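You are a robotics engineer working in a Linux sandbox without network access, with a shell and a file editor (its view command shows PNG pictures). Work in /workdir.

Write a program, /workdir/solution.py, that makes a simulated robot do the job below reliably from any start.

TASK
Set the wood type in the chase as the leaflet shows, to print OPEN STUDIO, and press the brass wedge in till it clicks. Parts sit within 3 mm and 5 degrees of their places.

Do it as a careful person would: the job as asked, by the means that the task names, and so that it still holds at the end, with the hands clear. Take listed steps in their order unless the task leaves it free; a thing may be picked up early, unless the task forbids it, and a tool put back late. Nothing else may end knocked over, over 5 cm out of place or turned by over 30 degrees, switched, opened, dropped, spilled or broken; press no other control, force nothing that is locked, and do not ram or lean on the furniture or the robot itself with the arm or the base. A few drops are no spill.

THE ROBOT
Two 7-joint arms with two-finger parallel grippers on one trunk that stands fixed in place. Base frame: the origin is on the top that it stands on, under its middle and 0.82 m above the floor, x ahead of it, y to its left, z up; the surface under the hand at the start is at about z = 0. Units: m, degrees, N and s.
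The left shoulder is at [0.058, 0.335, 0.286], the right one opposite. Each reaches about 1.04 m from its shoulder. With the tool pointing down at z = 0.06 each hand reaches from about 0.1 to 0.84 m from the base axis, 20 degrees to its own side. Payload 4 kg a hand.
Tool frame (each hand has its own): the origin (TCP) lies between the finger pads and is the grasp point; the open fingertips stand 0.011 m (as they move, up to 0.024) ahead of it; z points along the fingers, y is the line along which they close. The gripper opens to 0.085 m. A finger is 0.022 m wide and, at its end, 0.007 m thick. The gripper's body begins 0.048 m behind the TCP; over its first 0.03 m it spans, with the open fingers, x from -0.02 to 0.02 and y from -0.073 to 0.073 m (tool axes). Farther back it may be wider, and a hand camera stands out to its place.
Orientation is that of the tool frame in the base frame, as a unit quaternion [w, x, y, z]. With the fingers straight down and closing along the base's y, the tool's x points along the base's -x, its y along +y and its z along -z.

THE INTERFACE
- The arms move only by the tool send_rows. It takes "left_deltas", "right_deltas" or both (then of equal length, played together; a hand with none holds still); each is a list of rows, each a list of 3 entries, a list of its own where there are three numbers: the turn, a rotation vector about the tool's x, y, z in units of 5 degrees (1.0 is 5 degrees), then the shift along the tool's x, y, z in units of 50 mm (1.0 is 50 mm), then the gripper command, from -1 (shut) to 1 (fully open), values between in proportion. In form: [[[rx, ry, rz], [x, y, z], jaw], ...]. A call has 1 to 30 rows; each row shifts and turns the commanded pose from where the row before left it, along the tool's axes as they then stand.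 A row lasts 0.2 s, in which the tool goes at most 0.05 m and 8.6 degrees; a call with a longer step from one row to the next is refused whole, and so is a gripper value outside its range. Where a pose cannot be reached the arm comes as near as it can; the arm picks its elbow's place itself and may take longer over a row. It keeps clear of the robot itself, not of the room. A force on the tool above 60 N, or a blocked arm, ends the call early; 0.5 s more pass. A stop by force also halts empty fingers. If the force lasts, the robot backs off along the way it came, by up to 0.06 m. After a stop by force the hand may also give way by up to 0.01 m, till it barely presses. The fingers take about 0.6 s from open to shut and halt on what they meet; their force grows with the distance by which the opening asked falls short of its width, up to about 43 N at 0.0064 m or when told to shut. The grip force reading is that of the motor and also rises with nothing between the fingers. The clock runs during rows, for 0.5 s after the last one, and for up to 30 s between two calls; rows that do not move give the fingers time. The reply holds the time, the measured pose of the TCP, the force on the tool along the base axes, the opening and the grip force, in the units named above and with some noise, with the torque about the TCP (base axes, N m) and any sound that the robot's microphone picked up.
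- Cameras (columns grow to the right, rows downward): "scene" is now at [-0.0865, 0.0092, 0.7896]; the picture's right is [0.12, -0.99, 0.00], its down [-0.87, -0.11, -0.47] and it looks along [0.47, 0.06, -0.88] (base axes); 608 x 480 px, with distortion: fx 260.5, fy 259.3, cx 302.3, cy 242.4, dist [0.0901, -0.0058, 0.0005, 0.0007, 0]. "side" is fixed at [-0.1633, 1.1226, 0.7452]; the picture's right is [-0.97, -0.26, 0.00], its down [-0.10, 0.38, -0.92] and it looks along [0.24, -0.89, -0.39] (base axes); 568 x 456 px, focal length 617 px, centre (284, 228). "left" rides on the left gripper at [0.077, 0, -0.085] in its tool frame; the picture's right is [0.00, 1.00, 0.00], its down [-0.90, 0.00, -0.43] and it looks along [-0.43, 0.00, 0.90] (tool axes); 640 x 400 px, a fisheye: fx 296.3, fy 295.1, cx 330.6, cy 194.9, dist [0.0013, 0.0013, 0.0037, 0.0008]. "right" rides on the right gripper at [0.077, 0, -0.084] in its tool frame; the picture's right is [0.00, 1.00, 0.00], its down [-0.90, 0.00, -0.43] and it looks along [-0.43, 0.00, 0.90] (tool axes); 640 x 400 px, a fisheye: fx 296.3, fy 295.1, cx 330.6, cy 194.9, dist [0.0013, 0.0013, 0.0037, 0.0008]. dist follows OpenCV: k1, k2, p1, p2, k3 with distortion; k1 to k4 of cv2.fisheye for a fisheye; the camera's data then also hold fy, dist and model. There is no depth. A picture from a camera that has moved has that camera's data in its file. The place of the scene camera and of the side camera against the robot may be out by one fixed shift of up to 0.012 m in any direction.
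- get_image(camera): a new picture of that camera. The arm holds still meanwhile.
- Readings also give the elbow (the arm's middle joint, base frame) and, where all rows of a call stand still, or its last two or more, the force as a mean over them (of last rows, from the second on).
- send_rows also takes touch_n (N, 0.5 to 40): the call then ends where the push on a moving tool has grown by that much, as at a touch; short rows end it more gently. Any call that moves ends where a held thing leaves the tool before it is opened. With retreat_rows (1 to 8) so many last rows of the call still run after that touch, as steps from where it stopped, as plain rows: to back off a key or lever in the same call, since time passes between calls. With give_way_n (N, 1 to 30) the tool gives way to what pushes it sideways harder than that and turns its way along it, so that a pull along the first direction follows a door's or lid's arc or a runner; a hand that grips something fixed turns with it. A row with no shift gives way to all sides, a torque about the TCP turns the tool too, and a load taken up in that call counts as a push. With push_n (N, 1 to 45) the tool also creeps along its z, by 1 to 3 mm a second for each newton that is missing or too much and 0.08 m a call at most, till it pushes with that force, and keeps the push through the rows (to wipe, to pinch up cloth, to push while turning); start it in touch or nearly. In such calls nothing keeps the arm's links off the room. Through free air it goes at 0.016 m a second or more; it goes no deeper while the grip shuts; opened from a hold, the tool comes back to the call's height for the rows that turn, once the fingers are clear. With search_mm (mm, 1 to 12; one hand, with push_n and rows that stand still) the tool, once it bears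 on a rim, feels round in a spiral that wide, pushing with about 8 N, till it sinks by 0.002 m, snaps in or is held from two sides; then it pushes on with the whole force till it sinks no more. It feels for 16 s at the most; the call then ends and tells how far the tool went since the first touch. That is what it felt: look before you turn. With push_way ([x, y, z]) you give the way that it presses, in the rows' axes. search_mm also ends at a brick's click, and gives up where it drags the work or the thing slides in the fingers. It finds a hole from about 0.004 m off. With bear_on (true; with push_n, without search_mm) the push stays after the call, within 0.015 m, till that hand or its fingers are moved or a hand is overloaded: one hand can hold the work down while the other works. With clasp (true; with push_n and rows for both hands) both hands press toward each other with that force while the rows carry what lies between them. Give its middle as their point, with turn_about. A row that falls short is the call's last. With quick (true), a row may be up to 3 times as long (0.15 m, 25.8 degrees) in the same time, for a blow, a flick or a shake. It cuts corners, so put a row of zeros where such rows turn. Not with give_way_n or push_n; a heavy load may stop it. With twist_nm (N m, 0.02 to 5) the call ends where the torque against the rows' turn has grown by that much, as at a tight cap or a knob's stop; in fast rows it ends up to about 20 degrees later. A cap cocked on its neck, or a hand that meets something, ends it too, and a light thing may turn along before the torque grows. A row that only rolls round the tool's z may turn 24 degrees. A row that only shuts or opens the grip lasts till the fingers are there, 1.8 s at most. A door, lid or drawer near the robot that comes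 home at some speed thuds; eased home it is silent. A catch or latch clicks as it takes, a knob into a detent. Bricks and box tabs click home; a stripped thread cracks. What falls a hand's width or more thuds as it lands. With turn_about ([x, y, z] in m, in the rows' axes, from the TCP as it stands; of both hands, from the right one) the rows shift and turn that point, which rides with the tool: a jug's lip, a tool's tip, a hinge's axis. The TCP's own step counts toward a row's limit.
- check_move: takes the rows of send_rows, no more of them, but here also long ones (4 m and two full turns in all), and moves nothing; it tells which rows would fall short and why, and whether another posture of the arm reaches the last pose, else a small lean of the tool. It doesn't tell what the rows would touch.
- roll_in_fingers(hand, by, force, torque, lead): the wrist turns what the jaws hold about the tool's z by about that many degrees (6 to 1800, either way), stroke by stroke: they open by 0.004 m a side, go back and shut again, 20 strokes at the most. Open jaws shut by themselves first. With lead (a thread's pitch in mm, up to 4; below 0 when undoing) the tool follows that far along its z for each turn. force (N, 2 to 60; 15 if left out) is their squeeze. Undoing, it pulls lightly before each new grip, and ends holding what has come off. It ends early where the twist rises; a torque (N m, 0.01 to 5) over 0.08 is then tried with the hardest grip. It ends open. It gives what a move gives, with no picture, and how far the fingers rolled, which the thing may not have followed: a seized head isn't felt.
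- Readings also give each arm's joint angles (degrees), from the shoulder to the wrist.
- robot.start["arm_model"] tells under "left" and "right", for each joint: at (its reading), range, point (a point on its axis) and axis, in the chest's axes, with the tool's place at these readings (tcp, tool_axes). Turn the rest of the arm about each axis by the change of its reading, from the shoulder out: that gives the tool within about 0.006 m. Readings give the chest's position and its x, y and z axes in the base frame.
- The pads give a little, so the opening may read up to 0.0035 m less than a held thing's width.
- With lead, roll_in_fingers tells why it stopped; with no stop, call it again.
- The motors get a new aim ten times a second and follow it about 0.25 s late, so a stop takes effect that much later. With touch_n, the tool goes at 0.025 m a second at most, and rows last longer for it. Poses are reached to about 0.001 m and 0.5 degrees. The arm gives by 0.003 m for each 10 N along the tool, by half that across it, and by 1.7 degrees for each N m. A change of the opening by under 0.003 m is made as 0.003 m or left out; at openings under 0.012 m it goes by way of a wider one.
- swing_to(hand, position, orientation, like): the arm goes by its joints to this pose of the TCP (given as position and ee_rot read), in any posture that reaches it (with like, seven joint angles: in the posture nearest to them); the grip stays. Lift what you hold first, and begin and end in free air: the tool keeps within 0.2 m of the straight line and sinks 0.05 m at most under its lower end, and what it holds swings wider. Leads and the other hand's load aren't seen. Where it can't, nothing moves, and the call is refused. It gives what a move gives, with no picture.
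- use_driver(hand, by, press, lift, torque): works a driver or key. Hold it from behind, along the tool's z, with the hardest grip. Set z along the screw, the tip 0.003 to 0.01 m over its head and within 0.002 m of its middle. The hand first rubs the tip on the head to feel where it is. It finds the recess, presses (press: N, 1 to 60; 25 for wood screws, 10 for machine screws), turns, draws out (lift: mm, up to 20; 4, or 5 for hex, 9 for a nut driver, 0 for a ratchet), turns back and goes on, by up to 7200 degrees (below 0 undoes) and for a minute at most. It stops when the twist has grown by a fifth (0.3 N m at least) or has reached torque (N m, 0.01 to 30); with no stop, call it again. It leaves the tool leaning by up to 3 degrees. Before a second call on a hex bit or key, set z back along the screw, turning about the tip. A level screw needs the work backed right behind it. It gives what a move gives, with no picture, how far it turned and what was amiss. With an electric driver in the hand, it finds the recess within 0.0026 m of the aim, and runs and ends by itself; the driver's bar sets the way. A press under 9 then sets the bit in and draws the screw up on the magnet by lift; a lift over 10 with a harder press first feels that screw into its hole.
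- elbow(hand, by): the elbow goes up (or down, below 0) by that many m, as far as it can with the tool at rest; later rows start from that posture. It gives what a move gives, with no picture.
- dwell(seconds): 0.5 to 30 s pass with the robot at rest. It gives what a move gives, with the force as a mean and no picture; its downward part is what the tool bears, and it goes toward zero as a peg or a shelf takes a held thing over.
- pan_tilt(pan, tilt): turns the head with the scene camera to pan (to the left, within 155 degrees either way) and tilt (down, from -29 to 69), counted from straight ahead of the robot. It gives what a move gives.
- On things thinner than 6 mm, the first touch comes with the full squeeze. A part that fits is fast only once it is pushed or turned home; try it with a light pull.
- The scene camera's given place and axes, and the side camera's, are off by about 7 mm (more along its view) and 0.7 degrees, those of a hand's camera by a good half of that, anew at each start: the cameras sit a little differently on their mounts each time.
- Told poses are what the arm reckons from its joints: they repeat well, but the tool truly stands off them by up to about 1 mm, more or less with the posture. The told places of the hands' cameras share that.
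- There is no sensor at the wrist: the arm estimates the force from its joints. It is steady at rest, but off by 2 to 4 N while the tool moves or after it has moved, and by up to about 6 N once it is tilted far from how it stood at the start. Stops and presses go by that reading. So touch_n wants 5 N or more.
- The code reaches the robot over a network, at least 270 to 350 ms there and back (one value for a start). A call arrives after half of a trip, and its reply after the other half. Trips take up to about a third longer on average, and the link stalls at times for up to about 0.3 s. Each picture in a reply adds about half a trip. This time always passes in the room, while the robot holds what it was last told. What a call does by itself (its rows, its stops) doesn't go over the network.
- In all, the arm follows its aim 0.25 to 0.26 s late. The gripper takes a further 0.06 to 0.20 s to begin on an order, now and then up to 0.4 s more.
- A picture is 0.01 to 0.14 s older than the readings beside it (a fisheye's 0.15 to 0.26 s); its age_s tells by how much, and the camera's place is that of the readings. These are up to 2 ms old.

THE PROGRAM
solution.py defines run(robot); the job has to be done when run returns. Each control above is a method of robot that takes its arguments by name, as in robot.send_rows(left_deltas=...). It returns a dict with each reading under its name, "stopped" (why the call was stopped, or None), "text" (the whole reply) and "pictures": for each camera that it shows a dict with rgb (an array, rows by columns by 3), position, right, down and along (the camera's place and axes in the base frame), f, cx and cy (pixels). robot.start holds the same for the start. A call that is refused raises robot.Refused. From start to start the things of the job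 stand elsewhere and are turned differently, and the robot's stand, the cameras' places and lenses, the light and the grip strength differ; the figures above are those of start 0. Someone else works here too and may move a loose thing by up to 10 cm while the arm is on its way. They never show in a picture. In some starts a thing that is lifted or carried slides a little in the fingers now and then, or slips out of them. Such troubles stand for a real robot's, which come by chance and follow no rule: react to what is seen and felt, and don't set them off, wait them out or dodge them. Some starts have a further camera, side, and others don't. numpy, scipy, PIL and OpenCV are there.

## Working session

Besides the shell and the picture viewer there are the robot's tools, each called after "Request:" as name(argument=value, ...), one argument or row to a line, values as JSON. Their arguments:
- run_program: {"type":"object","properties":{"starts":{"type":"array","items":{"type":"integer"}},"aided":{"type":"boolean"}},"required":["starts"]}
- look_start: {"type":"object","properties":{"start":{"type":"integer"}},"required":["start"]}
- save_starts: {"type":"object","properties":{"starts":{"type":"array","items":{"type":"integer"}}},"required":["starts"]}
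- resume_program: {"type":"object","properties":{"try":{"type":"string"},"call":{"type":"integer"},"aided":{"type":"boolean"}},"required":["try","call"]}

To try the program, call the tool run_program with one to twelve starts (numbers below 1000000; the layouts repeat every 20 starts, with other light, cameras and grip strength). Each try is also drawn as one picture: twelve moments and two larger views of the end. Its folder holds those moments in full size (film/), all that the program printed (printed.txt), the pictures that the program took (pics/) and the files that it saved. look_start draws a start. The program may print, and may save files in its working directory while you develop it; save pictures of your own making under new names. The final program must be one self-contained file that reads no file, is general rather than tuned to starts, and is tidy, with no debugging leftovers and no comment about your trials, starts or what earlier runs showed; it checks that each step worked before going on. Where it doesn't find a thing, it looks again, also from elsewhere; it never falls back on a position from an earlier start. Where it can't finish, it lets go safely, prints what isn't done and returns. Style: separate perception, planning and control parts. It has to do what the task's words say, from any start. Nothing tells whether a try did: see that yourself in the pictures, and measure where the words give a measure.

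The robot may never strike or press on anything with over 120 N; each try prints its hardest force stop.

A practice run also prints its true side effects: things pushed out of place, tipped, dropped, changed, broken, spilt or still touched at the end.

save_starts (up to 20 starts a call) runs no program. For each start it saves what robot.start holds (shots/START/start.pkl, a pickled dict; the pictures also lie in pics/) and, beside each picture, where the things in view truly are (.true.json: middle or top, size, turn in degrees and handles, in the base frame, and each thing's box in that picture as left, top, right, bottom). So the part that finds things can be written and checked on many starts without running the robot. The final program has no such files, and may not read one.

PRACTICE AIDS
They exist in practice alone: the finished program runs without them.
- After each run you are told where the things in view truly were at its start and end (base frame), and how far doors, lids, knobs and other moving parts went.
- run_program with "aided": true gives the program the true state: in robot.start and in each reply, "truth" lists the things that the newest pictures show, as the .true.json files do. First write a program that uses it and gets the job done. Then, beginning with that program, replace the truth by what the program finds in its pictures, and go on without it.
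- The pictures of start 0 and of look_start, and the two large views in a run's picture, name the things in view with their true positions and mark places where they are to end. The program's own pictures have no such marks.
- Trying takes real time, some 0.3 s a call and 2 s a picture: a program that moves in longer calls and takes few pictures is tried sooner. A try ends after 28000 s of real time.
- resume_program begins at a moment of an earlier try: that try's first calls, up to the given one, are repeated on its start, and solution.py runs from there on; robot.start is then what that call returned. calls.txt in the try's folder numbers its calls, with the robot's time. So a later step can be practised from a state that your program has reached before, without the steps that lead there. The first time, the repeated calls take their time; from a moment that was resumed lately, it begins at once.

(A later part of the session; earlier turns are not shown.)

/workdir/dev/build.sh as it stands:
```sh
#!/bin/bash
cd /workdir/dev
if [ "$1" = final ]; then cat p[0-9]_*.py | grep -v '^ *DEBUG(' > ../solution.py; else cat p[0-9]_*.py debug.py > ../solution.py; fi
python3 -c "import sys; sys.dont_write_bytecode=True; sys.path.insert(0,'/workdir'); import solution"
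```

```bash
cd /workdir/dev; wc -l p*.py debug.py build.sh; cat p0_head.py p1_shapes.py
```

```text
   79 p0_head.py
  153 p1_shapes.py
  255 p2_vision.py
  135 p3_world.py
  194 p4_plan.py
  438 p5_ctrl.py
   43 pfit.py
   34 debug.py
    4 build.sh
 1335 total
"""Set wood type in a chase to print OPEN STUDIO and lock it with the brass wedge.

Lengths are in metres and angles in radians unless a name says otherwise.  A pose is a 4 x 4
matrix.  Every part has its own frame: origin in the middle of its foot, x along the line of
type (to the right), y toward the head of the letters, z up.
"""
import itertools
import re
from dataclasses import dataclass

import cv2
import numpy as np
from scipy.spatial import ConvexHull
from scipy.spatial.transform import Rotation

MM = 1e-3
DEG = np.pi / 180


# ======================================================================================
# Geometry
# ======================================================================================

def pose(position=(0, 0, 0), rotation=None):
    matrix = np.eye(4)
    matrix[:3, 3] = position
    if rotation is not None:
        matrix[:3, :3] = rotation
    return matrix


def shift(x=0.0, y=0.0, z=0.0):
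    return pose((x, y, z))


def turn(x=0.0, y=0.0, z=0.0):
    return pose(rotation=Rotation.from_rotvec([x, y, z]).as_matrix())


def nudge(step):
    """The pose of a shift and a rotation vector, given as six numbers."""
    return shift(*step[:3]) @ turn(*step[3:])


def step_between(start, end):
    """The six numbers that lead from one pose to another, in the axes of the first."""
    change = inverse(start) @ end
    return np.r_[change[:3, 3], Rotation.from_matrix(change[:3, :3]).as_rotvec()]


def inverse(matrix):
    return pose(-matrix[:3, :3].T @ matrix[:3, 3], matrix[:3, :3].T)


def transform(matrix, points):
    return np.asarray(points, float) @ matrix[:3, :3].T + matrix[:3, 3]


def heading(matrix):
    return np.arctan2(matrix[1, 0], matrix[0, 0])


def tilt(matrix):
    return np.arccos(np.clip(matrix[2, 2], -1, 1))


def level(matrix, height):
    """The same place and heading, standing upright at the given height."""
    return shift(*matrix[:2, 3], height) @ turn(z=heading(matrix))


def unit(vectors):
    return vectors / np.maximum(np.linalg.norm(vectors, axis=-1, keepdims=True), 1e-12)


def rectangle(width, depth, x=0.0, y=0.0):
    return np.array([[-1, -1], [1, -1], [1, 1], [-1, 1]]) * [width / 2, depth / 2] + [x, y]


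# ======================================================================================
# The things of the job: solid models, and the layout that the leaflet shows
# ======================================================================================

HIDDEN, BOARD, WOOD, INK, IRON, STEEL, RED, BROWN, BRASS = range(9)
LOG_COLOUR = np.log([[100, 100, 100], [150, 95, 55], [175, 113, 48], [65, 47, 39], [80, 61, 51],
                     [185, 139, 98], [215, 45, 25], [160, 64, 28], [195, 122, 26]])

BOARD_TOP = 26 * MM
BED = 4 * MM                    # the bed of the chase and the top of its walls, over its foot
WALL_TOP = 15 * MM
INSIDE = np.array([166, 118]) * MM
FINGER_WIDTH = 22 * MM
FINGER_THICKNESS = 7 * MM

STROKE = 5.5
GLYPHS = {  # middle lines of the strokes in mm, mirrored as they are seen on the blocks
    "O": [[(5.6, 15.2), (10.2, 10.4), (10.2, -10.4), (5.6, -15.2), (-5.6, -15.2),
           (-10.2, -10.4), (-10.2, 10.4), (-5.6, 15.2), (5.6, 15.2)]],
    "P": [[(10.2, -18), (10.2, 15.2), (-5.6, 15.2), (-10.2, 10.4), (-10.2, 2.7), (-5.6, -2.3),
           (10.2, -2.3)]],
    "E": [[(-12.9, 15.2), (10.2, 15.2), (10.2, -15.2), (-12.9, -15.2)], [(-8.9, 0), (10.2, 0)]],
    "N": [[(-10.2, 18), (-10.2, -18)], [(10.2, 18), (10.2, -18)], [(-10.2, -16), (10.2, 16)]],
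    "S": [[(-12, 8.4), (-5.6, 15.2), (5.6, 15.2), (10.2, 10.4), (10.2, 4.6), (5.7, 0.8),
           (-5.7, -0.8), (-10.2, -4.6), (-10.2, -10.4), (-5.6, -15.2), (5.6, -15.2), (12, -8.4)]],
    "T": [[(-12.9, 15.2), (12.9, 15.2)], [(0, 15.2), (0, -18)]],
    "U": [[(-10.2, 18), (-10.2, -10.4), (-5.6, -15.2), (5.6, -15.2), (10.2, -10.4), (10.2, 18)]],
    "D": [[(10.2, 15.2), (10.2, -15.2), (-5.6, -15.2), (-10.2, -10.4), (-10.2, 10.4),
           (-5.6, 15.2), (10.2, 15.2)]],
    "I": [[(0, 18), (0, -18)]],
    "L": [[(10.2, 18), (10.2, -15.2), (-12.9, -15.2)]],
    "R": [[(10.2, -18), (10.2, 15.2), (-5.6, 15.2), (-10.2, 10.4), (-10.2, 4.2), (-5.6, -0.8),
           (10.2, -0.8)], [(-0.9, -0.8), (-11.1, -17.5)]],
}


class Solid:
    """A convex solid of one material, lofted through outlines given as (corners, height) in mm."""

    def __init__(self, material, *outlines):
        self.material = material
        rings = [np.c_[corners, np.full(len(corners), height)] * MM for corners, height in outlines]
        self.corners = np.concatenate(rings)
        self.planes = np.unique(np.round(ConvexHull(self.corners).equations, 7), axis=0)
        self.edges = [edge for ring in rings for edge in zip(ring, np.roll(ring, -1, axis=0))]
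        self.edges += [edge for low, high in zip(rings, rings[1:]) for edge in zip(low, high)]

    def depth(self, origin, rays):
        """How far each ray runs till it enters the solid; infinity where it misses."""
        slope = rays @ self.planes[:, :3].T
        gap = -(self.planes[:, :3] @ origin + self.planes[:, 3])
        cut = gap / np.where(np.abs(slope) < 1e-12, 1e-12, slope)
        enter = np.where(slope <= -1e-12, cut, 0).max(axis=1)
        leave = np.where(slope > -1e-12, cut, np.inf).min(axis=1)
        return np.where(enter < leave, enter, np.inf)


def prism(material, corners, low, high):
    return Solid(material, (corners, low), (corners, high))


class Shape:
    """A thing made of solids, with points along its edges for matching it to pictures.

    key is the material that marks it out against the material ground; size is that of its
    body without any relief, and symmetric tells that a half turn leaves it the same.
    """

    def __init__(self, name, solids, size, key, ground, symmetric=False, spacing=1.5):
        self.name, self.solids, self.key, self.ground = name, solids, key, ground
        self.size, self.symmetric = np.array(size) * MM, symmetric
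        corners = np.concatenate([solid.corners for solid in solids])
        self.height = corners[:, 2].max()
        self.middle = (corners.min(axis=0) + corners.max(axis=0)) / 2
        self.radius = np.linalg.norm(corners - self.middle, axis=1).max()
        points, tangents = [], []
        for start, end in (edge for solid in solids for edge in solid.edges):
            count = int(np.linalg.norm(end - start) / (spacing * MM)) - 1
            for share in np.arange(1, count + 1) / (count + 1) if count > 0 else ():
                points.append(start + share * (end - start))
                tangents.append(unit(end - start))
        self.points, self.tangents = np.array(points), np.array(tangents)


def stroke_outlines(line):
    """The four corners of each straight piece of a stroke, mitred where pieces meet."""
    line = np.array(line, float)
    normals = unit(np.diff(line, axis=0)) @ [[0, 1], [-1, 0]]
    closed = np.allclose(line[0], line[-1])
    before = np.vstack([normals[-1 if closed else 0], normals])
    after = np.vstack([normals, normals[0 if closed else -1]])
    mitre = (before + after) / (1 + (before * after).sum(axis=1, keepdims=True)) * STROKE / 2
    left, right = line + mitre, line - mitre
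    return [np.array([left[i], left[i + 1], right[i + 1], right[i]]) for i in range(len(normals))]


def letter_shape(letter):
    width = 14 if letter == "I" else 30
    solids = [prism(WOOD, rectangle(width, 40), 0, 20)]
    solids += [prism(INK, corners, 20, 23) for line in GLYPHS[letter]
               for corners in stroke_outlines(line)]
    return Shape(letter, solids, (width, 40, 20), INK, WOOD, symmetric=letter in "OISN")


def chase_shape():
    solids = [prism(STEEL, rectangle(226, 178), 0, 4), prism(RED, rectangle(50, 8, 0, 67), 14.5, 15.1)]
    for width, depth, x, y in ((198, 16, 0, 67), (198, 16, 0, -67), (16, 150, 91, 0), (16, 150, -91, 0)):
        foot = rectangle(width, depth, x, y)
        solids.append(Solid(IRON, (foot, 4), (foot, 13.5), (rectangle(width - 3, depth - 3, x, y), 15)))
    return Shape("chase", solids, (226, 178, 15), IRON, STEEL, spacing=3)


def spacing_shape(name, width, depth):
    body = rectangle(width + 0.5, depth + 0.5)      # its red bleeds a little in a picture
    solids = [Solid(BROWN, (rectangle(width - 2, depth - 2), 0), (body, 1.5), (body, 19))]
    return Shape(name, solids, (width, depth, 19), BROWN, BOARD, symmetric=True)


def wedge_shape():
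    body = rectangle(164, 20)
    solids = [Solid(BRASS, (rectangle(160, 15), 0), (body, 6), (body, 12.5)),
              prism(BRASS, rectangle(60, 8), 12.5, 22.5)]
    return Shape("wedge", solids, (164, 20, 12.5), BRASS, BOARD, symmetric=True, spacing=2)


def gripper_shape(opening):
    """The fingers and their links in the tool frame, a little oversize: what they hide."""
    half, tip = opening / MM / 2, fingertip(opening) / MM
    solids = [prism(HIDDEN, rectangle(42, 156), -130, tip - 62)]
    for side in (-1, 1):
        for width, thickness, back in ((24, 9, -1), (28, 18, 17), (42, 50, 36)):
            corners = rectangle(width, thickness, 0, side * (half - 1 + thickness / 2))
            solids.append(prism(HIDDEN, corners, tip - 62, tip - back))
    return Shape("gripper", solids, (42, 156, 0), HIDDEN, HIDDEN, spacing=1000)


def fingertip(opening):
    """How far the fingertips stand ahead of the tool's origin; they swing on links."""
    link = 57.15 * MM
    return 24.4 * MM - link + np.sqrt(link ** 2 - (opening / 2 - 6 * MM) ** 2)


LETTERS = [letter_shape(letter) for letter in GLYPHS]
CHASE = chase_shape()
SPACER = spacing_shape("spacer", 44, 40)
STRIP = spacing_shape("strip", 165, 16)
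WEDGE = wedge_shape()
SHAPES = {shape.name: shape for shape in LETTERS + [SPACER, STRIP, WEDGE]}

# The leaflet's lines, from the red mark toward the robot; each is set from right to left.
LINES = (("O", "P", "E", "N", "spacer"), ("strip",), ("S", "T", "U", "D", "I", "O"), ("wedge",))
```

```bash
cd /workdir/dev; cat p2_vision.py p3_world.py
```

```text
# ======================================================================================
# Perception: pictures, edge matching and template search
# ======================================================================================

@dataclass(eq=False)
class Body:
    shape: Shape
    pose: np.ndarray

    @property
    def middle(self):
        return transform(self.pose, self.shape.middle)


def cast(origin, rays, bodies):
    """The depth and the material that each ray meets first."""
    depth, material = np.full(len(rays), np.inf), np.full(len(rays), BOARD)
    for body in bodies:
        toward = body.middle - origin
        near = np.flatnonzero(toward @ toward - (rays @ toward) ** 2 < body.shape.radius ** 2)
        if len(near) == 0:
            continue
        start, local = transform(inverse(body.pose), origin), rays[near] @ body.pose[:3, :3]
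        for solid in body.shape.solids:
            entry = solid.depth(start, local)
            first = entry < depth[near]
            depth[near[first]], material[near[first]] = entry[first], solid.material
    return depth, material


def contrast_weights(inner, outer):
    """Weights of the log colours that tell one material from another, hue before brightness."""
    change = LOG_COLOUR[outer] - LOG_COLOUR[inner]
    weights = change - 0.7 * change.mean(axis=-1, keepdims=True)
    return weights / np.maximum((weights * change).sum(axis=-1, keepdims=True), 1e-6)


class View:
    """One picture with its camera model and whatever of the robot hides a part of it."""

    def __init__(self, picture, mount=None, tool=None, opening=None):
        self.lens = picture
        self.rgb = np.asarray(picture["rgb"], np.float32)
        axes = np.stack([picture["right"], picture["down"], picture["along"]], axis=1)
        self.told = pose(picture["position"], Rotation.from_matrix(axes).as_matrix())
        self.pose = self.told if mount is None else self.told @ mount
        self.tool = tool
        self.screens = [] if tool is None else [Body(gripper_shape(opening), tool)]

    @property
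    def eye(self):
        return self.pose[:3, 3]

    def project(self, points, camera=None):
        camera, lens = self.pose if camera is None else camera, self.lens
        x, y, z = np.moveaxis((points - camera[:3, 3]) @ camera[:3, :3], -1, 0)
        if lens.get("model") == "fisheye":
            radius = np.hypot(x, y) + 1e-12
            angle = np.arctan2(radius, z)
            scale = angle * np.polyval([*lens["dist"][::-1], 1], angle ** 2) / radius
            x, y = x * scale, y * scale
        else:
            k1, k2, p1, p2, k3 = lens.get("dist", np.zeros(5))
            x, y = x / np.maximum(z, 1e-3), y / np.maximum(z, 1e-3)
            r2 = np.minimum(x * x + y * y, 4)
            scale = np.polyval([k3, k2, k1, 1], r2)
            x, y = (x * scale + 2 * p1 * x * y + p2 * (r2 + 2 * x * x),
                    y * scale + 2 * p2 * x * y + p1 * (r2 + 2 * y * y))
        return np.stack([lens["cx"] + lens["f"] * x, lens["cy"] + lens.get("fy", lens["f"]) * y], -1)

    def covers(self, pixels, margin=4):
        rows, columns = self.rgb.shape[:2]
        inside = ((pixels >= margin) & (pixels < [columns - margin, rows - margin])).all(axis=-1)
        if self.lens.get("model") == "fisheye":
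            off_axis = np.linalg.norm(pixels - [self.lens["cx"], self.lens["cy"]], axis=-1)
            inside &= off_axis < 1.05 * self.lens["f"]
        return inside

    def colours(self, pixels):
        """The colours at an array of rows by columns of picture positions."""
        pixels = pixels.astype(np.float32)
        return cv2.remap(self.rgb, pixels[..., 0], pixels[..., 1], cv2.INTER_LINEAR,
                         borderMode=cv2.BORDER_REPLICATE)

    def sees(self, points):
        """Which points lie in the picture, clear of the fingers."""
        rays = unit(points - self.eye)
        return self.covers(self.project(points)) & np.isinf(cast(self.eye, rays, self.screens)[0])


@dataclass
class Edges:
    """Edge points of a body (in its frame) and where a picture shows them, across the edge."""
    view: View
    points: np.ndarray
    pixels: np.ndarray
    normals: np.ndarray
    expected: int

    def misfit(self, body_pose, camera=None):
        shown = self.view.project(transform(body_pose, self.points), camera)
        return ((shown - self.pixels) * self.normals).sum(axis=1)


def match_edges(view, body, others, reach):
    """Find, within reach pixels, the body's edges at which two materials should meet."""
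    local = body.shape.points
    points, tangents = transform(body.pose, local), body.shape.tangents @ body.pose[:3, :3].T
    rays, distance = unit(points - view.eye), np.linalg.norm(points - view.eye, axis=1)
    across = unit(np.cross(rays, tangents))
    pixels = view.project(points)
    bodies = [body, *others, *view.screens]

    def meets(chosen, offset):
        return cast(view.eye, unit(rays[chosen] + across[chosen] * offset / view.lens["f"]), bodies)

    chosen = np.flatnonzero(view.covers(pixels))
    (depth_in, inner), (depth_out, outer) = meets(chosen, -0.1), meets(chosen, 0.1)
    usable = ((inner != outer) & (np.minimum(inner, outer) > HIDDEN)
              & ~(np.isin(inner, (WOOD, BOARD)) & np.isin(outer, (WOOD, BOARD)))
              & (np.abs(np.minimum(depth_in, depth_out) - distance[chosen]) < 0.7 * MM))
    chosen, inner, outer = chosen[usable], inner[usable], outer[usable]
    clean = (meets(chosen, -1.8)[1] == inner) & (meets(chosen, 1.8)[1] == outer)
    chosen, weights = chosen[clean], contrast_weights(inner[clean], outer[clean])
    if len(chosen) == 0:
        return Edges(view, np.zeros((0, 3)), np.zeros((0, 2)), np.zeros((0, 2)), 0)

    points, pixels = points[chosen], pixels[chosen]
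    along = unit(view.project(points + tangents[chosen] * MM) - pixels)
    normals = along @ [[0, 1], [-1, 0]]
    normals *= np.sign(((view.project(points + across[chosen] * MM) - pixels) * normals).sum(axis=1))[:, None]
    steps = np.arange(-reach - 1.5, reach + 1.6, 0.5)
    line = pixels[:, None] + steps[:, None] * normals[:, None]
    profile = sum(view.colours(line + side * along[:, None]) for side in (-1, 0, 1)) / 3 + 4
    change = (profile[:, 4:] - profile[:, :-4]) / profile.mean(axis=1, keepdims=True)
    response, steps = (change * weights[:, None]).sum(axis=2), steps[2:-2]
    peak = np.argmax((response * np.exp(-0.4 * (steps / reach) ** 2))[:, 1:-1], axis=1) + 1
    before, top, after = (response[np.arange(len(peak)), peak + side] for side in (-1, 0, 1))
    offset = steps[peak] + np.clip(0.25 * (before - after) / np.minimum(before - 2 * top + after, -1e-6), -0.5, 0.5)
    found = top > 0.12
    return Edges(view, local[chosen][found], (pixels + normals * offset[:, None])[found],
                 normals[found], len(chosen))


def robust_solve(misfit, values, spread, scale):
    """Gauss-Newton steps on misfit (pixels), outliers weighted down, values held to 0 +- spread."""
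    for _ in range(4):
        errors = misfit(values)
        slopes = np.stack([misfit(values + step) - errors for step in np.eye(len(values)) * 1e-5], 1) / 1e-5
        weighted = slopes.T / (1 + (errors / scale) ** 2) ** 2 / (4 * scale) ** 2
        values = values - np.linalg.solve(weighted @ slopes + np.diag(spread ** -2.0),
                                          weighted @ errors + values / spread ** 2)
    return values


def freedom(x, y, z, roll, pitch, yaw):
    """How far a pose may be off in its own axes, given in mm and degrees."""
    return np.maximum([x * MM, y * MM, z * MM, roll * DEG, pitch * DEG, yaw * DEG], 1e-6)


STANDING = freedom(8, 8, 0.4, 0, 0, 12)
ANY_WAY = freedom(8, 8, 6, 15, 15, 12)


def fit_body(views, body, others, spread=STANDING, reach=8):
    """Fit a body to pictures; gives the fitted body and the share of its edges that agree."""
    values = np.zeros(6)
    for window in [size for size in (16, 8, 4) if size <= reach] + [2, 2]:
        fitted = Body(body.shape, body.pose @ nudge(values))
        matches = [match_edges(view, fitted, others, window) for view in views]
        if sum(len(edges.points) for edges in matches) < 20:
            return body, 0.0

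        def misfit(trial):
            return np.concatenate([edges.misfit(body.pose @ nudge(trial)) for edges in matches])

        values = robust_solve(misfit, values, spread, window / 2.5)
    support = (np.abs(misfit(values)) < 0.8).sum() / sum(edges.expected for edges in matches)
    return Body(body.shape, body.pose @ nudge(values)), support


def fit_mount(views, chase, others):
    """How a hand camera sits on its mount, from pictures of the chase taken from several sides."""
    values = np.zeros(12)
    spread = np.r_[freedom(5, 5, 5, 0.6, 0.6, 0.6), freedom(15, 15, 0.3, 0.1, 0.1, 5)]
    for window in (16, 8, 4, 2, 2):
        fitted = Body(CHASE, chase.pose @ nudge(values[6:]))
        for view in views:
            view.pose = view.told @ nudge(values[:6])
        matches = [match_edges(view, fitted, others, window) for view in views]

        def misfit(trial):
            mount, place = nudge(trial[:6]), chase.pose @ nudge(trial[6:])
            return np.concatenate([edges.misfit(place, edges.view.told @ mount) for edges in matches])

        values = robust_solve(misfit, values, spread, window / 2.5)
    support = (np.abs(misfit(values)) < 1.0).sum() / max(sum(edges.expected for edges in matches), 1)
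    return nudge(values[:6]), Body(CHASE, chase.pose @ nudge(values[6:])), support


def grid(width, depth, cell):
    """Points of a flat grid about the origin, rows along y and columns along x."""
    x, y = ((np.arange(count) - (count - 1) / 2) * cell for count in
            (2 * round(width / cell / 2) + 1, 2 * round(depth / cell / 2) + 1))
    return np.stack([*np.meshgrid(x, y), np.zeros((len(y), len(x)))], axis=-1)


def key_contrast(view, shape, points):
    """How much more the picture looks like the shape's key material than its ground, at points."""
    weights = contrast_weights(shape.ground, shape.key)
    return (np.log(view.colours(view.project(points)) + 4) @ weights).astype(np.float32)


def template(shape, cell):
    """The key material of a shape as seen from straight above."""
    border = 0 if shape.key in (INK, IRON) else 16 * MM
    points = grid(max(shape.size[0], 20 * MM) + border, shape.size[1] + border, cell / 3)
    above = np.array([0, 0, 10.0])
    material = cast(above, unit(points.reshape(-1, 3) - above), [Body(shape, np.eye(4))])[1]
    mask = (material == shape.key).reshape(points.shape[:2]).astype(np.float32)
    return cv2.GaussianBlur(mask, (0, 0), 2.0)[(len(mask) // 2) % 3::3, (mask.shape[1] // 2) % 3::3]


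def search(view, shapes, centre, radius, base, threshold):
    """Rough poses, best first, of upright shapes of one kind that stand at the height base."""
    kind = shapes[0]
    cell = 3 * MM if kind is CHASE else 1.5 * MM if kind.key == INK else 2 * MM
    height = base + (kind.height / 2 if kind.key in (BROWN, BRASS) else kind.height - MM)
    side = 2 * (radius + kind.radius + 10 * MM)
    points = grid(side, side, cell) + [centre[0], centre[1], height]
    picture = key_contrast(view, kind, points)
    clear = view.sees(points.reshape(-1, 3)).reshape(picture.shape)
    if not clear.any():
        return []
    picture[~clear] = np.median(picture[clear])
    middle = len(picture) // 2
    templates = [template(shape, cell) for shape in shapes]
    hits = []
    for yaw in np.arange(0, 360, 10 if kind.radius < 40 * MM else 4):
        spin = cv2.getRotationMatrix2D((middle, middle), float(yaw), 1)
        turned = cv2.warpAffine(picture, spin, picture.shape, borderMode=cv2.BORDER_REPLICATE)
        for shape, pattern in zip(shapes, templates):
            if shape.symmetric and yaw >= 180:
                continue
            score = cv2.matchTemplate(turned, pattern, cv2.TM_CCOEFF_NORMED)
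            peaks = (score > threshold) & (score == cv2.dilate(score, np.ones((9, 9))))
            for row, column in zip(*np.nonzero(peaks)):
                window = turned[row:row + pattern.shape[0], column:column + pattern.shape[1]]
                x, y = (np.array([column, row]) - (np.array(score.shape[::-1]) - 1) / 2) * cell
                if np.hypot(x, y) < radius and window.std() > 0.3 * pattern.std():
                    place = shift(centre[0], centre[1], base) @ turn(z=yaw * DEG) @ shift(x, y)
                    hits.append((score[row, column], Body(shape, place)))
    return sorted(hits, key=lambda hit: -hit[0])


# ======================================================================================
# Perception: what stands where
# ======================================================================================

def family(shape):
    """The shapes that a given one has to be told apart from."""
    return LETTERS if shape.key == INK else [shape]


def outline(body, margin=0.0):
    """The corners of a body's footprint on the bench."""
    width, depth = body.shape.size[:2] + 2 * margin
    return transform(body.pose, np.c_[rectangle(width, depth), np.zeros(4)])[:, :2]


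def overlap(first, second):
    """Whether two convex outlines overlap."""
    for corners in (first, second):
        axes = (np.roll(corners, -1, axis=0) - corners) @ [[0, 1], [-1, 0]]
        a, b = first @ axes.T, second @ axes.T
        if ((a.max(axis=0) < b.min(axis=0)) | (b.max(axis=0) < a.min(axis=0))).any():
            return False
    return True


class World:
    """The chase and the loose parts, as they were last seen."""

    def __init__(self):
        self.chase = None
        self.parts = []

    def bodies(self, without=()):
        return [body for body in [self.chase, *self.parts] if body and body not in without]

    def in_chase(self, body_pose):
        """A pose in the frame of the chase's bed."""
        return inverse(self.chase.pose @ shift(z=BED)) @ body_pose

    def on_bed(self, bed_pose):
        return self.chase.pose @ shift(z=BED) @ bed_pose

    def holds(self, point):
        return (np.abs(self.in_chase(shift(*point))[:2, 3]) < INSIDE / 2).all()

    def move_chase(self, new_pose):
        """Put the chase, and what stands in it, at a new pose."""
        if self.chase is not None:
            for part in self.parts:
                if self.holds(part.middle):
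                    part.pose = new_pose @ inverse(self.chase.pose) @ part.pose
            self.chase.pose = new_pose
        else:
            self.chase = Body(CHASE, new_pose)

    def track_chase(self, view, hidden_by=()):
        """Refit the chase to a near view; tells whether it is about where it was."""
        start = Body(CHASE, level(self.chase.pose, BOARD_TOP))
        others = [part for part in self.parts if self.holds(part.middle)] + list(hidden_by)
        fitted, support = fit_body([view], start, others, freedom(4, 4, 1, 0.2, 0.2, 3))
        DEBUG("chase", fitted, support, view)
        if support > 0.45:
            self.move_chase(fitted.pose)
        return support > 0.45

    def find_chase(self, view, centre, radius):
        """Search a picture for the chase; tells whether it was found."""
        hits = search(view, [CHASE], centre, radius, BOARD_TOP, 0.4)
        for _, hit in [hit for hit in hits if red_mark_shows(view, hit[1])][:1]:
            self.move_chase(hit.pose)
            return True
        return False

    def scan(self, view, shapes, centre, radius):
        """Search a picture round a place for parts of one kind, and take them into the model."""
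        base = BOARD_TOP + (BED if self.holds(centre) else 0)
        found = []
        for body in self.verified(view, search(view, shapes, centre, radius, base, 0.5)):
            if not any(overlap(outline(body, -3 * MM), outline(other)) for other in found):
                found.append(body)
        return [self.register(body) for body in found]

    def verified(self, view, hits):
        """The hits whose edges bear them out, fitted, those that explain most of the picture first."""
        tried, rated = [], []
        for score, hit in hits:
            rivals = [(best, other) for best, other in tried if np.linalg.norm(other.middle - hit.middle) < 9 * MM]
            if any(score < best - 0.15 or other.shape is hit.shape for best, other in rivals):
                continue
            if len(tried) >= 70:
                break
            tried.append((score, hit))
            others = [body for body in self.bodies()
                      if body is self.chase or not overlap(outline(hit, -4 * MM), outline(body))]
            fitted, support = fit_body([view], hit, others, freedom(4, 4, 1.5, 0.5, 0.5, 6), reach=4)
            DEBUG("hit", fitted, support, view, score)
            if support > 0.6 and view.sees(transform(fitted.pose, fitted.shape.points)).mean() > 0.7:
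                rated.append(((2 * support - 1) * len(hit.shape.points) ** 0.25, fitted))
        return [body for _, body in sorted(rated, key=lambda pair: -pair[0])]

    def register(self, body):
        """Take a fresh sighting into the model, in place of what it shows to be out of date."""
        if body.shape.symmetric and self.in_chase(body.pose)[0, 0] < 0:
            body.pose = body.pose @ turn(z=np.pi)
        covered = [part for part in self.parts if overlap(outline(body, -4 * MM), outline(part))]
        same = [part for part in covered if part.shape is body.shape][:1]
        self.parts = [part for part in self.parts if part not in covered or part in same]
        if same:
            same[0].pose = body.pose
            return same[0]
        self.parts.append(body)
        return body

    def forget(self, part):
        self.parts = [other for other in self.parts if other is not part]


def red_mark_shows(view, chase):
    """Whether the far wall of a supposed chase is redder than the near one."""
    strip = grid(36 * MM, 4 * MM, 2 * MM) + [0, 67 * MM, WALL_TOP]
    far, near = (np.log(view.colours(view.project(transform(chase.pose, strip * [1, side, 1]))) + 4)
                 @ contrast_weights(IRON, RED) for side in (1, -1))
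    return far.mean() - near.mean() > 0.2


def fit_held(view, shape, grasp, others):
    """Where a held part really sits; gives the tool's pose in the part's frame, or None."""
    expected = Body(shape, view.tool @ inverse(grasp))
    closing = np.abs(grasp[:3, 1]) > 0.7
    spread = np.r_[np.where(closing, 0.7 * MM, 4 * MM), np.where(closing, 6 * DEG, 0.7 * DEG)]
    fitted, support = fit_body([view], expected, others, spread, reach=16)
    DEBUG("held", fitted, support, view, step_between(expected.pose, fitted.pose))
    return inverse(fitted.pose) @ view.tool if support > 0.5 else None
```

```bash
cd /workdir/dev; cat p4_plan.py; cat debug.py build.sh
```

```text
# ======================================================================================
# Planning: places in the chase, grasps, paths
# ======================================================================================

FINGERS_DOWN = turn(y=np.pi)
NATURAL_SPIN = {"right": 0.0, "left": np.pi}    # about a part's z: the camera toward the other arm
SIDE = {"right": -1, "left": 1}
TRAVEL_HEIGHT = 0.105       # of the tool's origin; what it holds then clears all the type
FULLY_OPEN = 85 * MM
STAND_OFF = 17 * MM         # room for a finger between a part and the line before it
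WALL = WALL_TOP - BED
THICK_FINGER = 12.5 * MM


@dataclass
class Slot:
    """A place in the chase, on its bed; room is what stays free between it and the near wall."""
    shape: Shape
    x: float
    y: float
    room: float
    alone: bool
    last: bool
    part: Body = None

    @property
    def pose(self):
        return shift(self.x, self.y)


def lay_out():
    """The slots in the leaflet's order, each line tight against the right and the far wall."""
    slots, far = [], INSIDE[1] / 2
    for line in LINES:
        right = INSIDE[0] / 2
        for index, name in enumerate(line):
            width, depth = SHAPES[name].size[:2]
            alone = len(line) == 1
            slots.append(Slot(SHAPES[name], 0.0 if alone else right - width / 2, far - depth / 2,
                              far - depth + INSIDE[1] / 2, alone, index == len(line) - 1))
            right -= width
        far -= depth
    return slots


@dataclass
class Grasp:
    """The tool's pose in a part's frame, and the part's width between the fingers."""
    tool: np.ndarray
    width: float

    @property
    def clear_opening(self):
        return min(self.width + 14 * MM, FULLY_OPEN)


def make_grasp(shape, spin, lean=0.0, tip=5 * MM, x=0.0, y=0.0):
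    """A grasp from above, leaning about the closing line, with the fingers' lowest point at tip."""
    across_depth = abs(np.cos(spin)) > 0.5
    width = shape.size[1] if across_depth else 60 * MM if shape is WEDGE else shape.size[0]
    pivot = max(shape.size[2] - 6 * MM, tip)
    beyond = (pivot - tip - FINGER_WIDTH / 2 * abs(np.sin(lean))) / np.cos(lean)
    tool = (shift(x, y, pivot) @ turn(z=spin) @ FINGERS_DOWN @ turn(y=lean)
            @ shift(z=beyond - fingertip(width)))
    return Grasp(tool, width)


def setting_grasp(slot, hand):
    """The upright grasp with which a hand can stand a part in the chase."""
    if slot.shape is WEDGE:
        return make_grasp(WEDGE, -np.pi / 2, tip=WEDGE.size[2] + 1.5 * MM, y=-4 * MM)
    tip = 5 * MM if slot.room > STAND_OFF + 2 * THICK_FINGER else WALL + 0.8 * MM
    overhang = max(FINGER_WIDTH / 2 + 1.5 * MM - slot.shape.size[0] / 2, 0)
    return make_grasp(slot.shape, NATURAL_SPIN[hand], tip=tip, x=-overhang)


def moving_grasps(shape, hand):
    """Grasps for bringing a part to a better place, the plainest first."""
    spins = (0, np.pi, np.pi / 2, -np.pi / 2) if shape.size[0] < 60 * MM else (0, np.pi)
    leans = (0, -10, 10, -20, 20, -30, -38)
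    tip = 2.5 * MM if shape is WEDGE else 4 * MM
    return [(abs(lean) + 6 * rank, make_grasp(shape, NATURAL_SPIN[hand] + spin, lean * DEG, tip))
            for rank, spin in enumerate(spins) for lean in leans]


def setting_path(slot, neighbour_edge):
    """Poses of a part on the bed: above its place, then the steps that stand it there.

    It comes down clear of the part before it and is slid up to that; the last one of a line
    is slid above the wall, which closes up the line, and is then let down into the gap.
    """
    y = slot.y - (slot.room / 2 + 0.3 * MM if slot.shape is WEDGE else STAND_OFF)
    if slot.alone:
        return [shift(0, y, 32 * MM), shift(0, y, WALL + 4 * MM), shift(0, y, -0.4 * MM)]
    start = min(slot.x, neighbour_edge - slot.shape.size[0] / 2) - 3.5 * MM
    if slot.last:
        height = WALL + 2.5 * MM
        return [shift(start, y, 32 * MM), shift(start, y, height), shift(slot.x, y, height),
                shift(slot.x - MM, y, height), shift(slot.x - MM, y, -0.4 * MM)]
    return [shift(start, y, 32 * MM), shift(start, y, 1.5 * MM), shift(slot.x, y, 1.5 * MM),
            shift(slot.x, y, -0.4 * MM)]


PUSH_OPENING = 80 * MM


def pushing_pose(slot, hand, x, y):
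    """The tool on the bed with the tip of its near finger's pad at x, y, the far finger held high."""
    height = 7 * MM if slot.room > STAND_OFF + 2 * THICK_FINGER else WALL + 3 * MM
    pitch = np.arcsin((28 * MM - height) / PUSH_OPENING)
    return (shift(x, y, height) @ turn(x=pitch) @ shift(0, PUSH_OPENING / 2, fingertip(PUSH_OPENING))
            @ turn(z=NATURAL_SPIN[hand]) @ FINGERS_DOWN)


def lifted(tool, height=TRAVEL_HEIGHT):
    return shift(z=max(height - tool[2, 3], 0)) @ tool


def between(start, end, length, angle):
    """Poses on the straight way from start to end, in steps no longer than those given."""
    step = step_between(start, end)
    count = int(np.ceil(max(np.linalg.norm(step[:3]) / length, np.linalg.norm(step[3:]) / angle, 1e-9)))
    return [start @ nudge(step * (index + 1) / count) for index in range(count)]


class Reach:
    """Where an arm can put its wrist: in a shell round its shoulder."""

    def __init__(self, model, chest):
        joints = np.array(model["point"])
        upper, fore = np.linalg.norm(joints[3] - joints[1]), np.linalg.norm(joints[5] - joints[3])
        bend = model["range"][3][1] * DEG
        self.shoulder = joints[1] + chest
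        self.hand_length = np.linalg.norm(joints[5] - model["tcp"])
        self.nearest = np.sqrt(upper ** 2 + fore ** 2 + 2 * upper * fore * np.cos(bend)) + 10 * MM
        self.farthest = upper + fore - 15 * MM

    def wrist(self, tool):
        return transform(tool, [0, 0, -self.hand_length]) - self.shoulder

    def allows(self, *tools):
        return all(self.nearest < np.linalg.norm(self.wrist(tool)) < self.farthest for tool in tools)

    def skirt(self, tool):
        """The pose, moved forward if its wrist would come too near the shoulder."""
        x, y, z = self.wrist(tool)
        least = np.sqrt(max((self.nearest + 10 * MM) ** 2 - y * y - z * z, 0))
        return shift(x=max(least - x, 0) if least > 0 else 0) @ tool

    def route(self, start, goal):
        """A way up to the travelling height, across and down to the goal."""
        up, over = lifted(start), lifted(goal)
        across = [self.skirt(tool) for tool in between(up, over, 36 * MM, 8 * DEG)[:-1]]
        return [up] + across + [over, goal]


def fingers_fit(world, part, part_pose, grasp):
    """Whether the open fingers find room beside a part that stands at the given pose."""
    tool = part_pose @ grasp.tool
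    tip = fingertip(grasp.width)
    for side in (-1, 1):
        middle = side * (grasp.clear_opening + THICK_FINGER) / 2
        corners = [[x, middle + y, z] for x, y in rectangle(FINGER_WIDTH + 3 * MM, THICK_FINGER + 3 * MM)
                   for z in (tip, tip - 18 * MM)]
        finger = transform(tool, corners)
        footprint = finger[ConvexHull(finger[:, :2], qhull_options="QJ").vertices, :2]
        if any(overlap(footprint, other_outline) and finger[:, 2].min() < top + 0.3 * MM
               for other_outline, top in obstacles(world, part)):
            return False
    return True


def obstacles(world, part):
    """Footprint and top of everything but the given part."""
    for other in world.parts:
        if other is not part:
            yield outline(other), other.pose[2, 3] + other.shape.height
    for solid in CHASE.solids:
        yield transform(world.chase.pose, solid.corners[:4])[:, :2], world.chase.pose[2, 3] + solid.corners[:, 2].max()


def free_spots(world, part):
    """Poses on the board, square to the chase, with room round them; those near the chase first."""
    chase = level(world.chase.pose, BOARD_TOP)
    half = part.shape.size[:2] / 2
    xs = np.arange(CHASE.size[0] / 2 + half[0] + 15 * MM, 0.38 - half[0], 15 * MM)
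    ys = np.linspace(-1, 1, 9) * (0.095 - half[1])
    taken = [corners for corners, _ in obstacles(world, part)]
    for x, y in sorted(itertools.product([*xs, *-xs], ys), key=lambda at: abs(at[0]) + 0.2 * abs(at[1])):
        spot = Body(part.shape, chase @ shift(x, y))
        if not any(overlap(outline(spot, 10 * MM), corners) for corners in taken):
            yield spot.pose




def DEBUG(kind, *a):
    f = lambda T: f"[{T[0,3]*1e3:.1f} {T[1,3]*1e3:.1f} {T[2,3]*1e3:.1f}] yaw {heading(T)/DEG:.2f} tilt {tilt(T)/DEG:.1f}"
    g = lambda v: str(np.round(np.array(v) * [1e3, 1e3, 1e3, 57.3, 57.3, 57.3], 1).tolist())
    if kind == "move":
        arm, goal, opt = a
        r = arm.reading
        extra = {k: v for k, v in r.items() if not k.startswith(("left", "right", "chest", "head", "text", "clock", "pictures", "stopped", "truth"))}
        e = (arm.tool[:3, 3] - goal[:3, 3]) * 1e3
        s = f"{r['clock']} {arm.hand[0]} {np.round(arm.tool[:3,3]*1e3,1).tolist()} e{np.round(e,1).tolist()} F{r[arm.hand+'_wrist_force']} w{arm.opening*1e3:.1f} {opt or ''} {str(r['stopped'] or '')[:110]} {extra or ''} J{[round(j) for j in r[arm.hand+'_joint angles']]}"
    elif kind == "check":
        s = f"{a[0]} {a[1][:200]}"
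    elif kind == "chase":
        s = f"{f(a[0].pose)} s{a[1]:.2f}"
    elif kind == "hit":
        if a[1] < 0.5: return
        s = f"{a[0].shape.name} {f(a[0].pose)} s{a[1]:.2f} ncc{a[3]:.2f}"
    elif kind == "held":
        s = f"{a[0].shape.name} {g(a[3])} s{a[1]:.2f}"
    elif kind == "mount":
        s = f"{a[0]} {g(step_between(np.eye(4), a[1]))} {f(a[2].pose)} s{a[3]:.2f}"
    elif kind == "inspect":
        s = f"{a[0].shape.name} {f(a[1])}"
    else:
        s = " ".join(str(x) for x in a)
    with open("debug.txt", "a") as out:
        out.write(f"{kind} {s}\n")


import builtins
def print(*a):
    builtins.print(*a)
    DEBUG("##", *a)
#!/bin/bash
cd /workdir/dev
if [ "$1" = final ]; then cat p[0-9]_*.py | grep -v '^ *DEBUG(' > ../solution.py; else cat p[0-9]_*.py debug.py > ../solution.py; fi
python3 -c "import sys; sys.dont_write_bytecode=True; sys.path.insert(0,'/workdir'); import solution"
```

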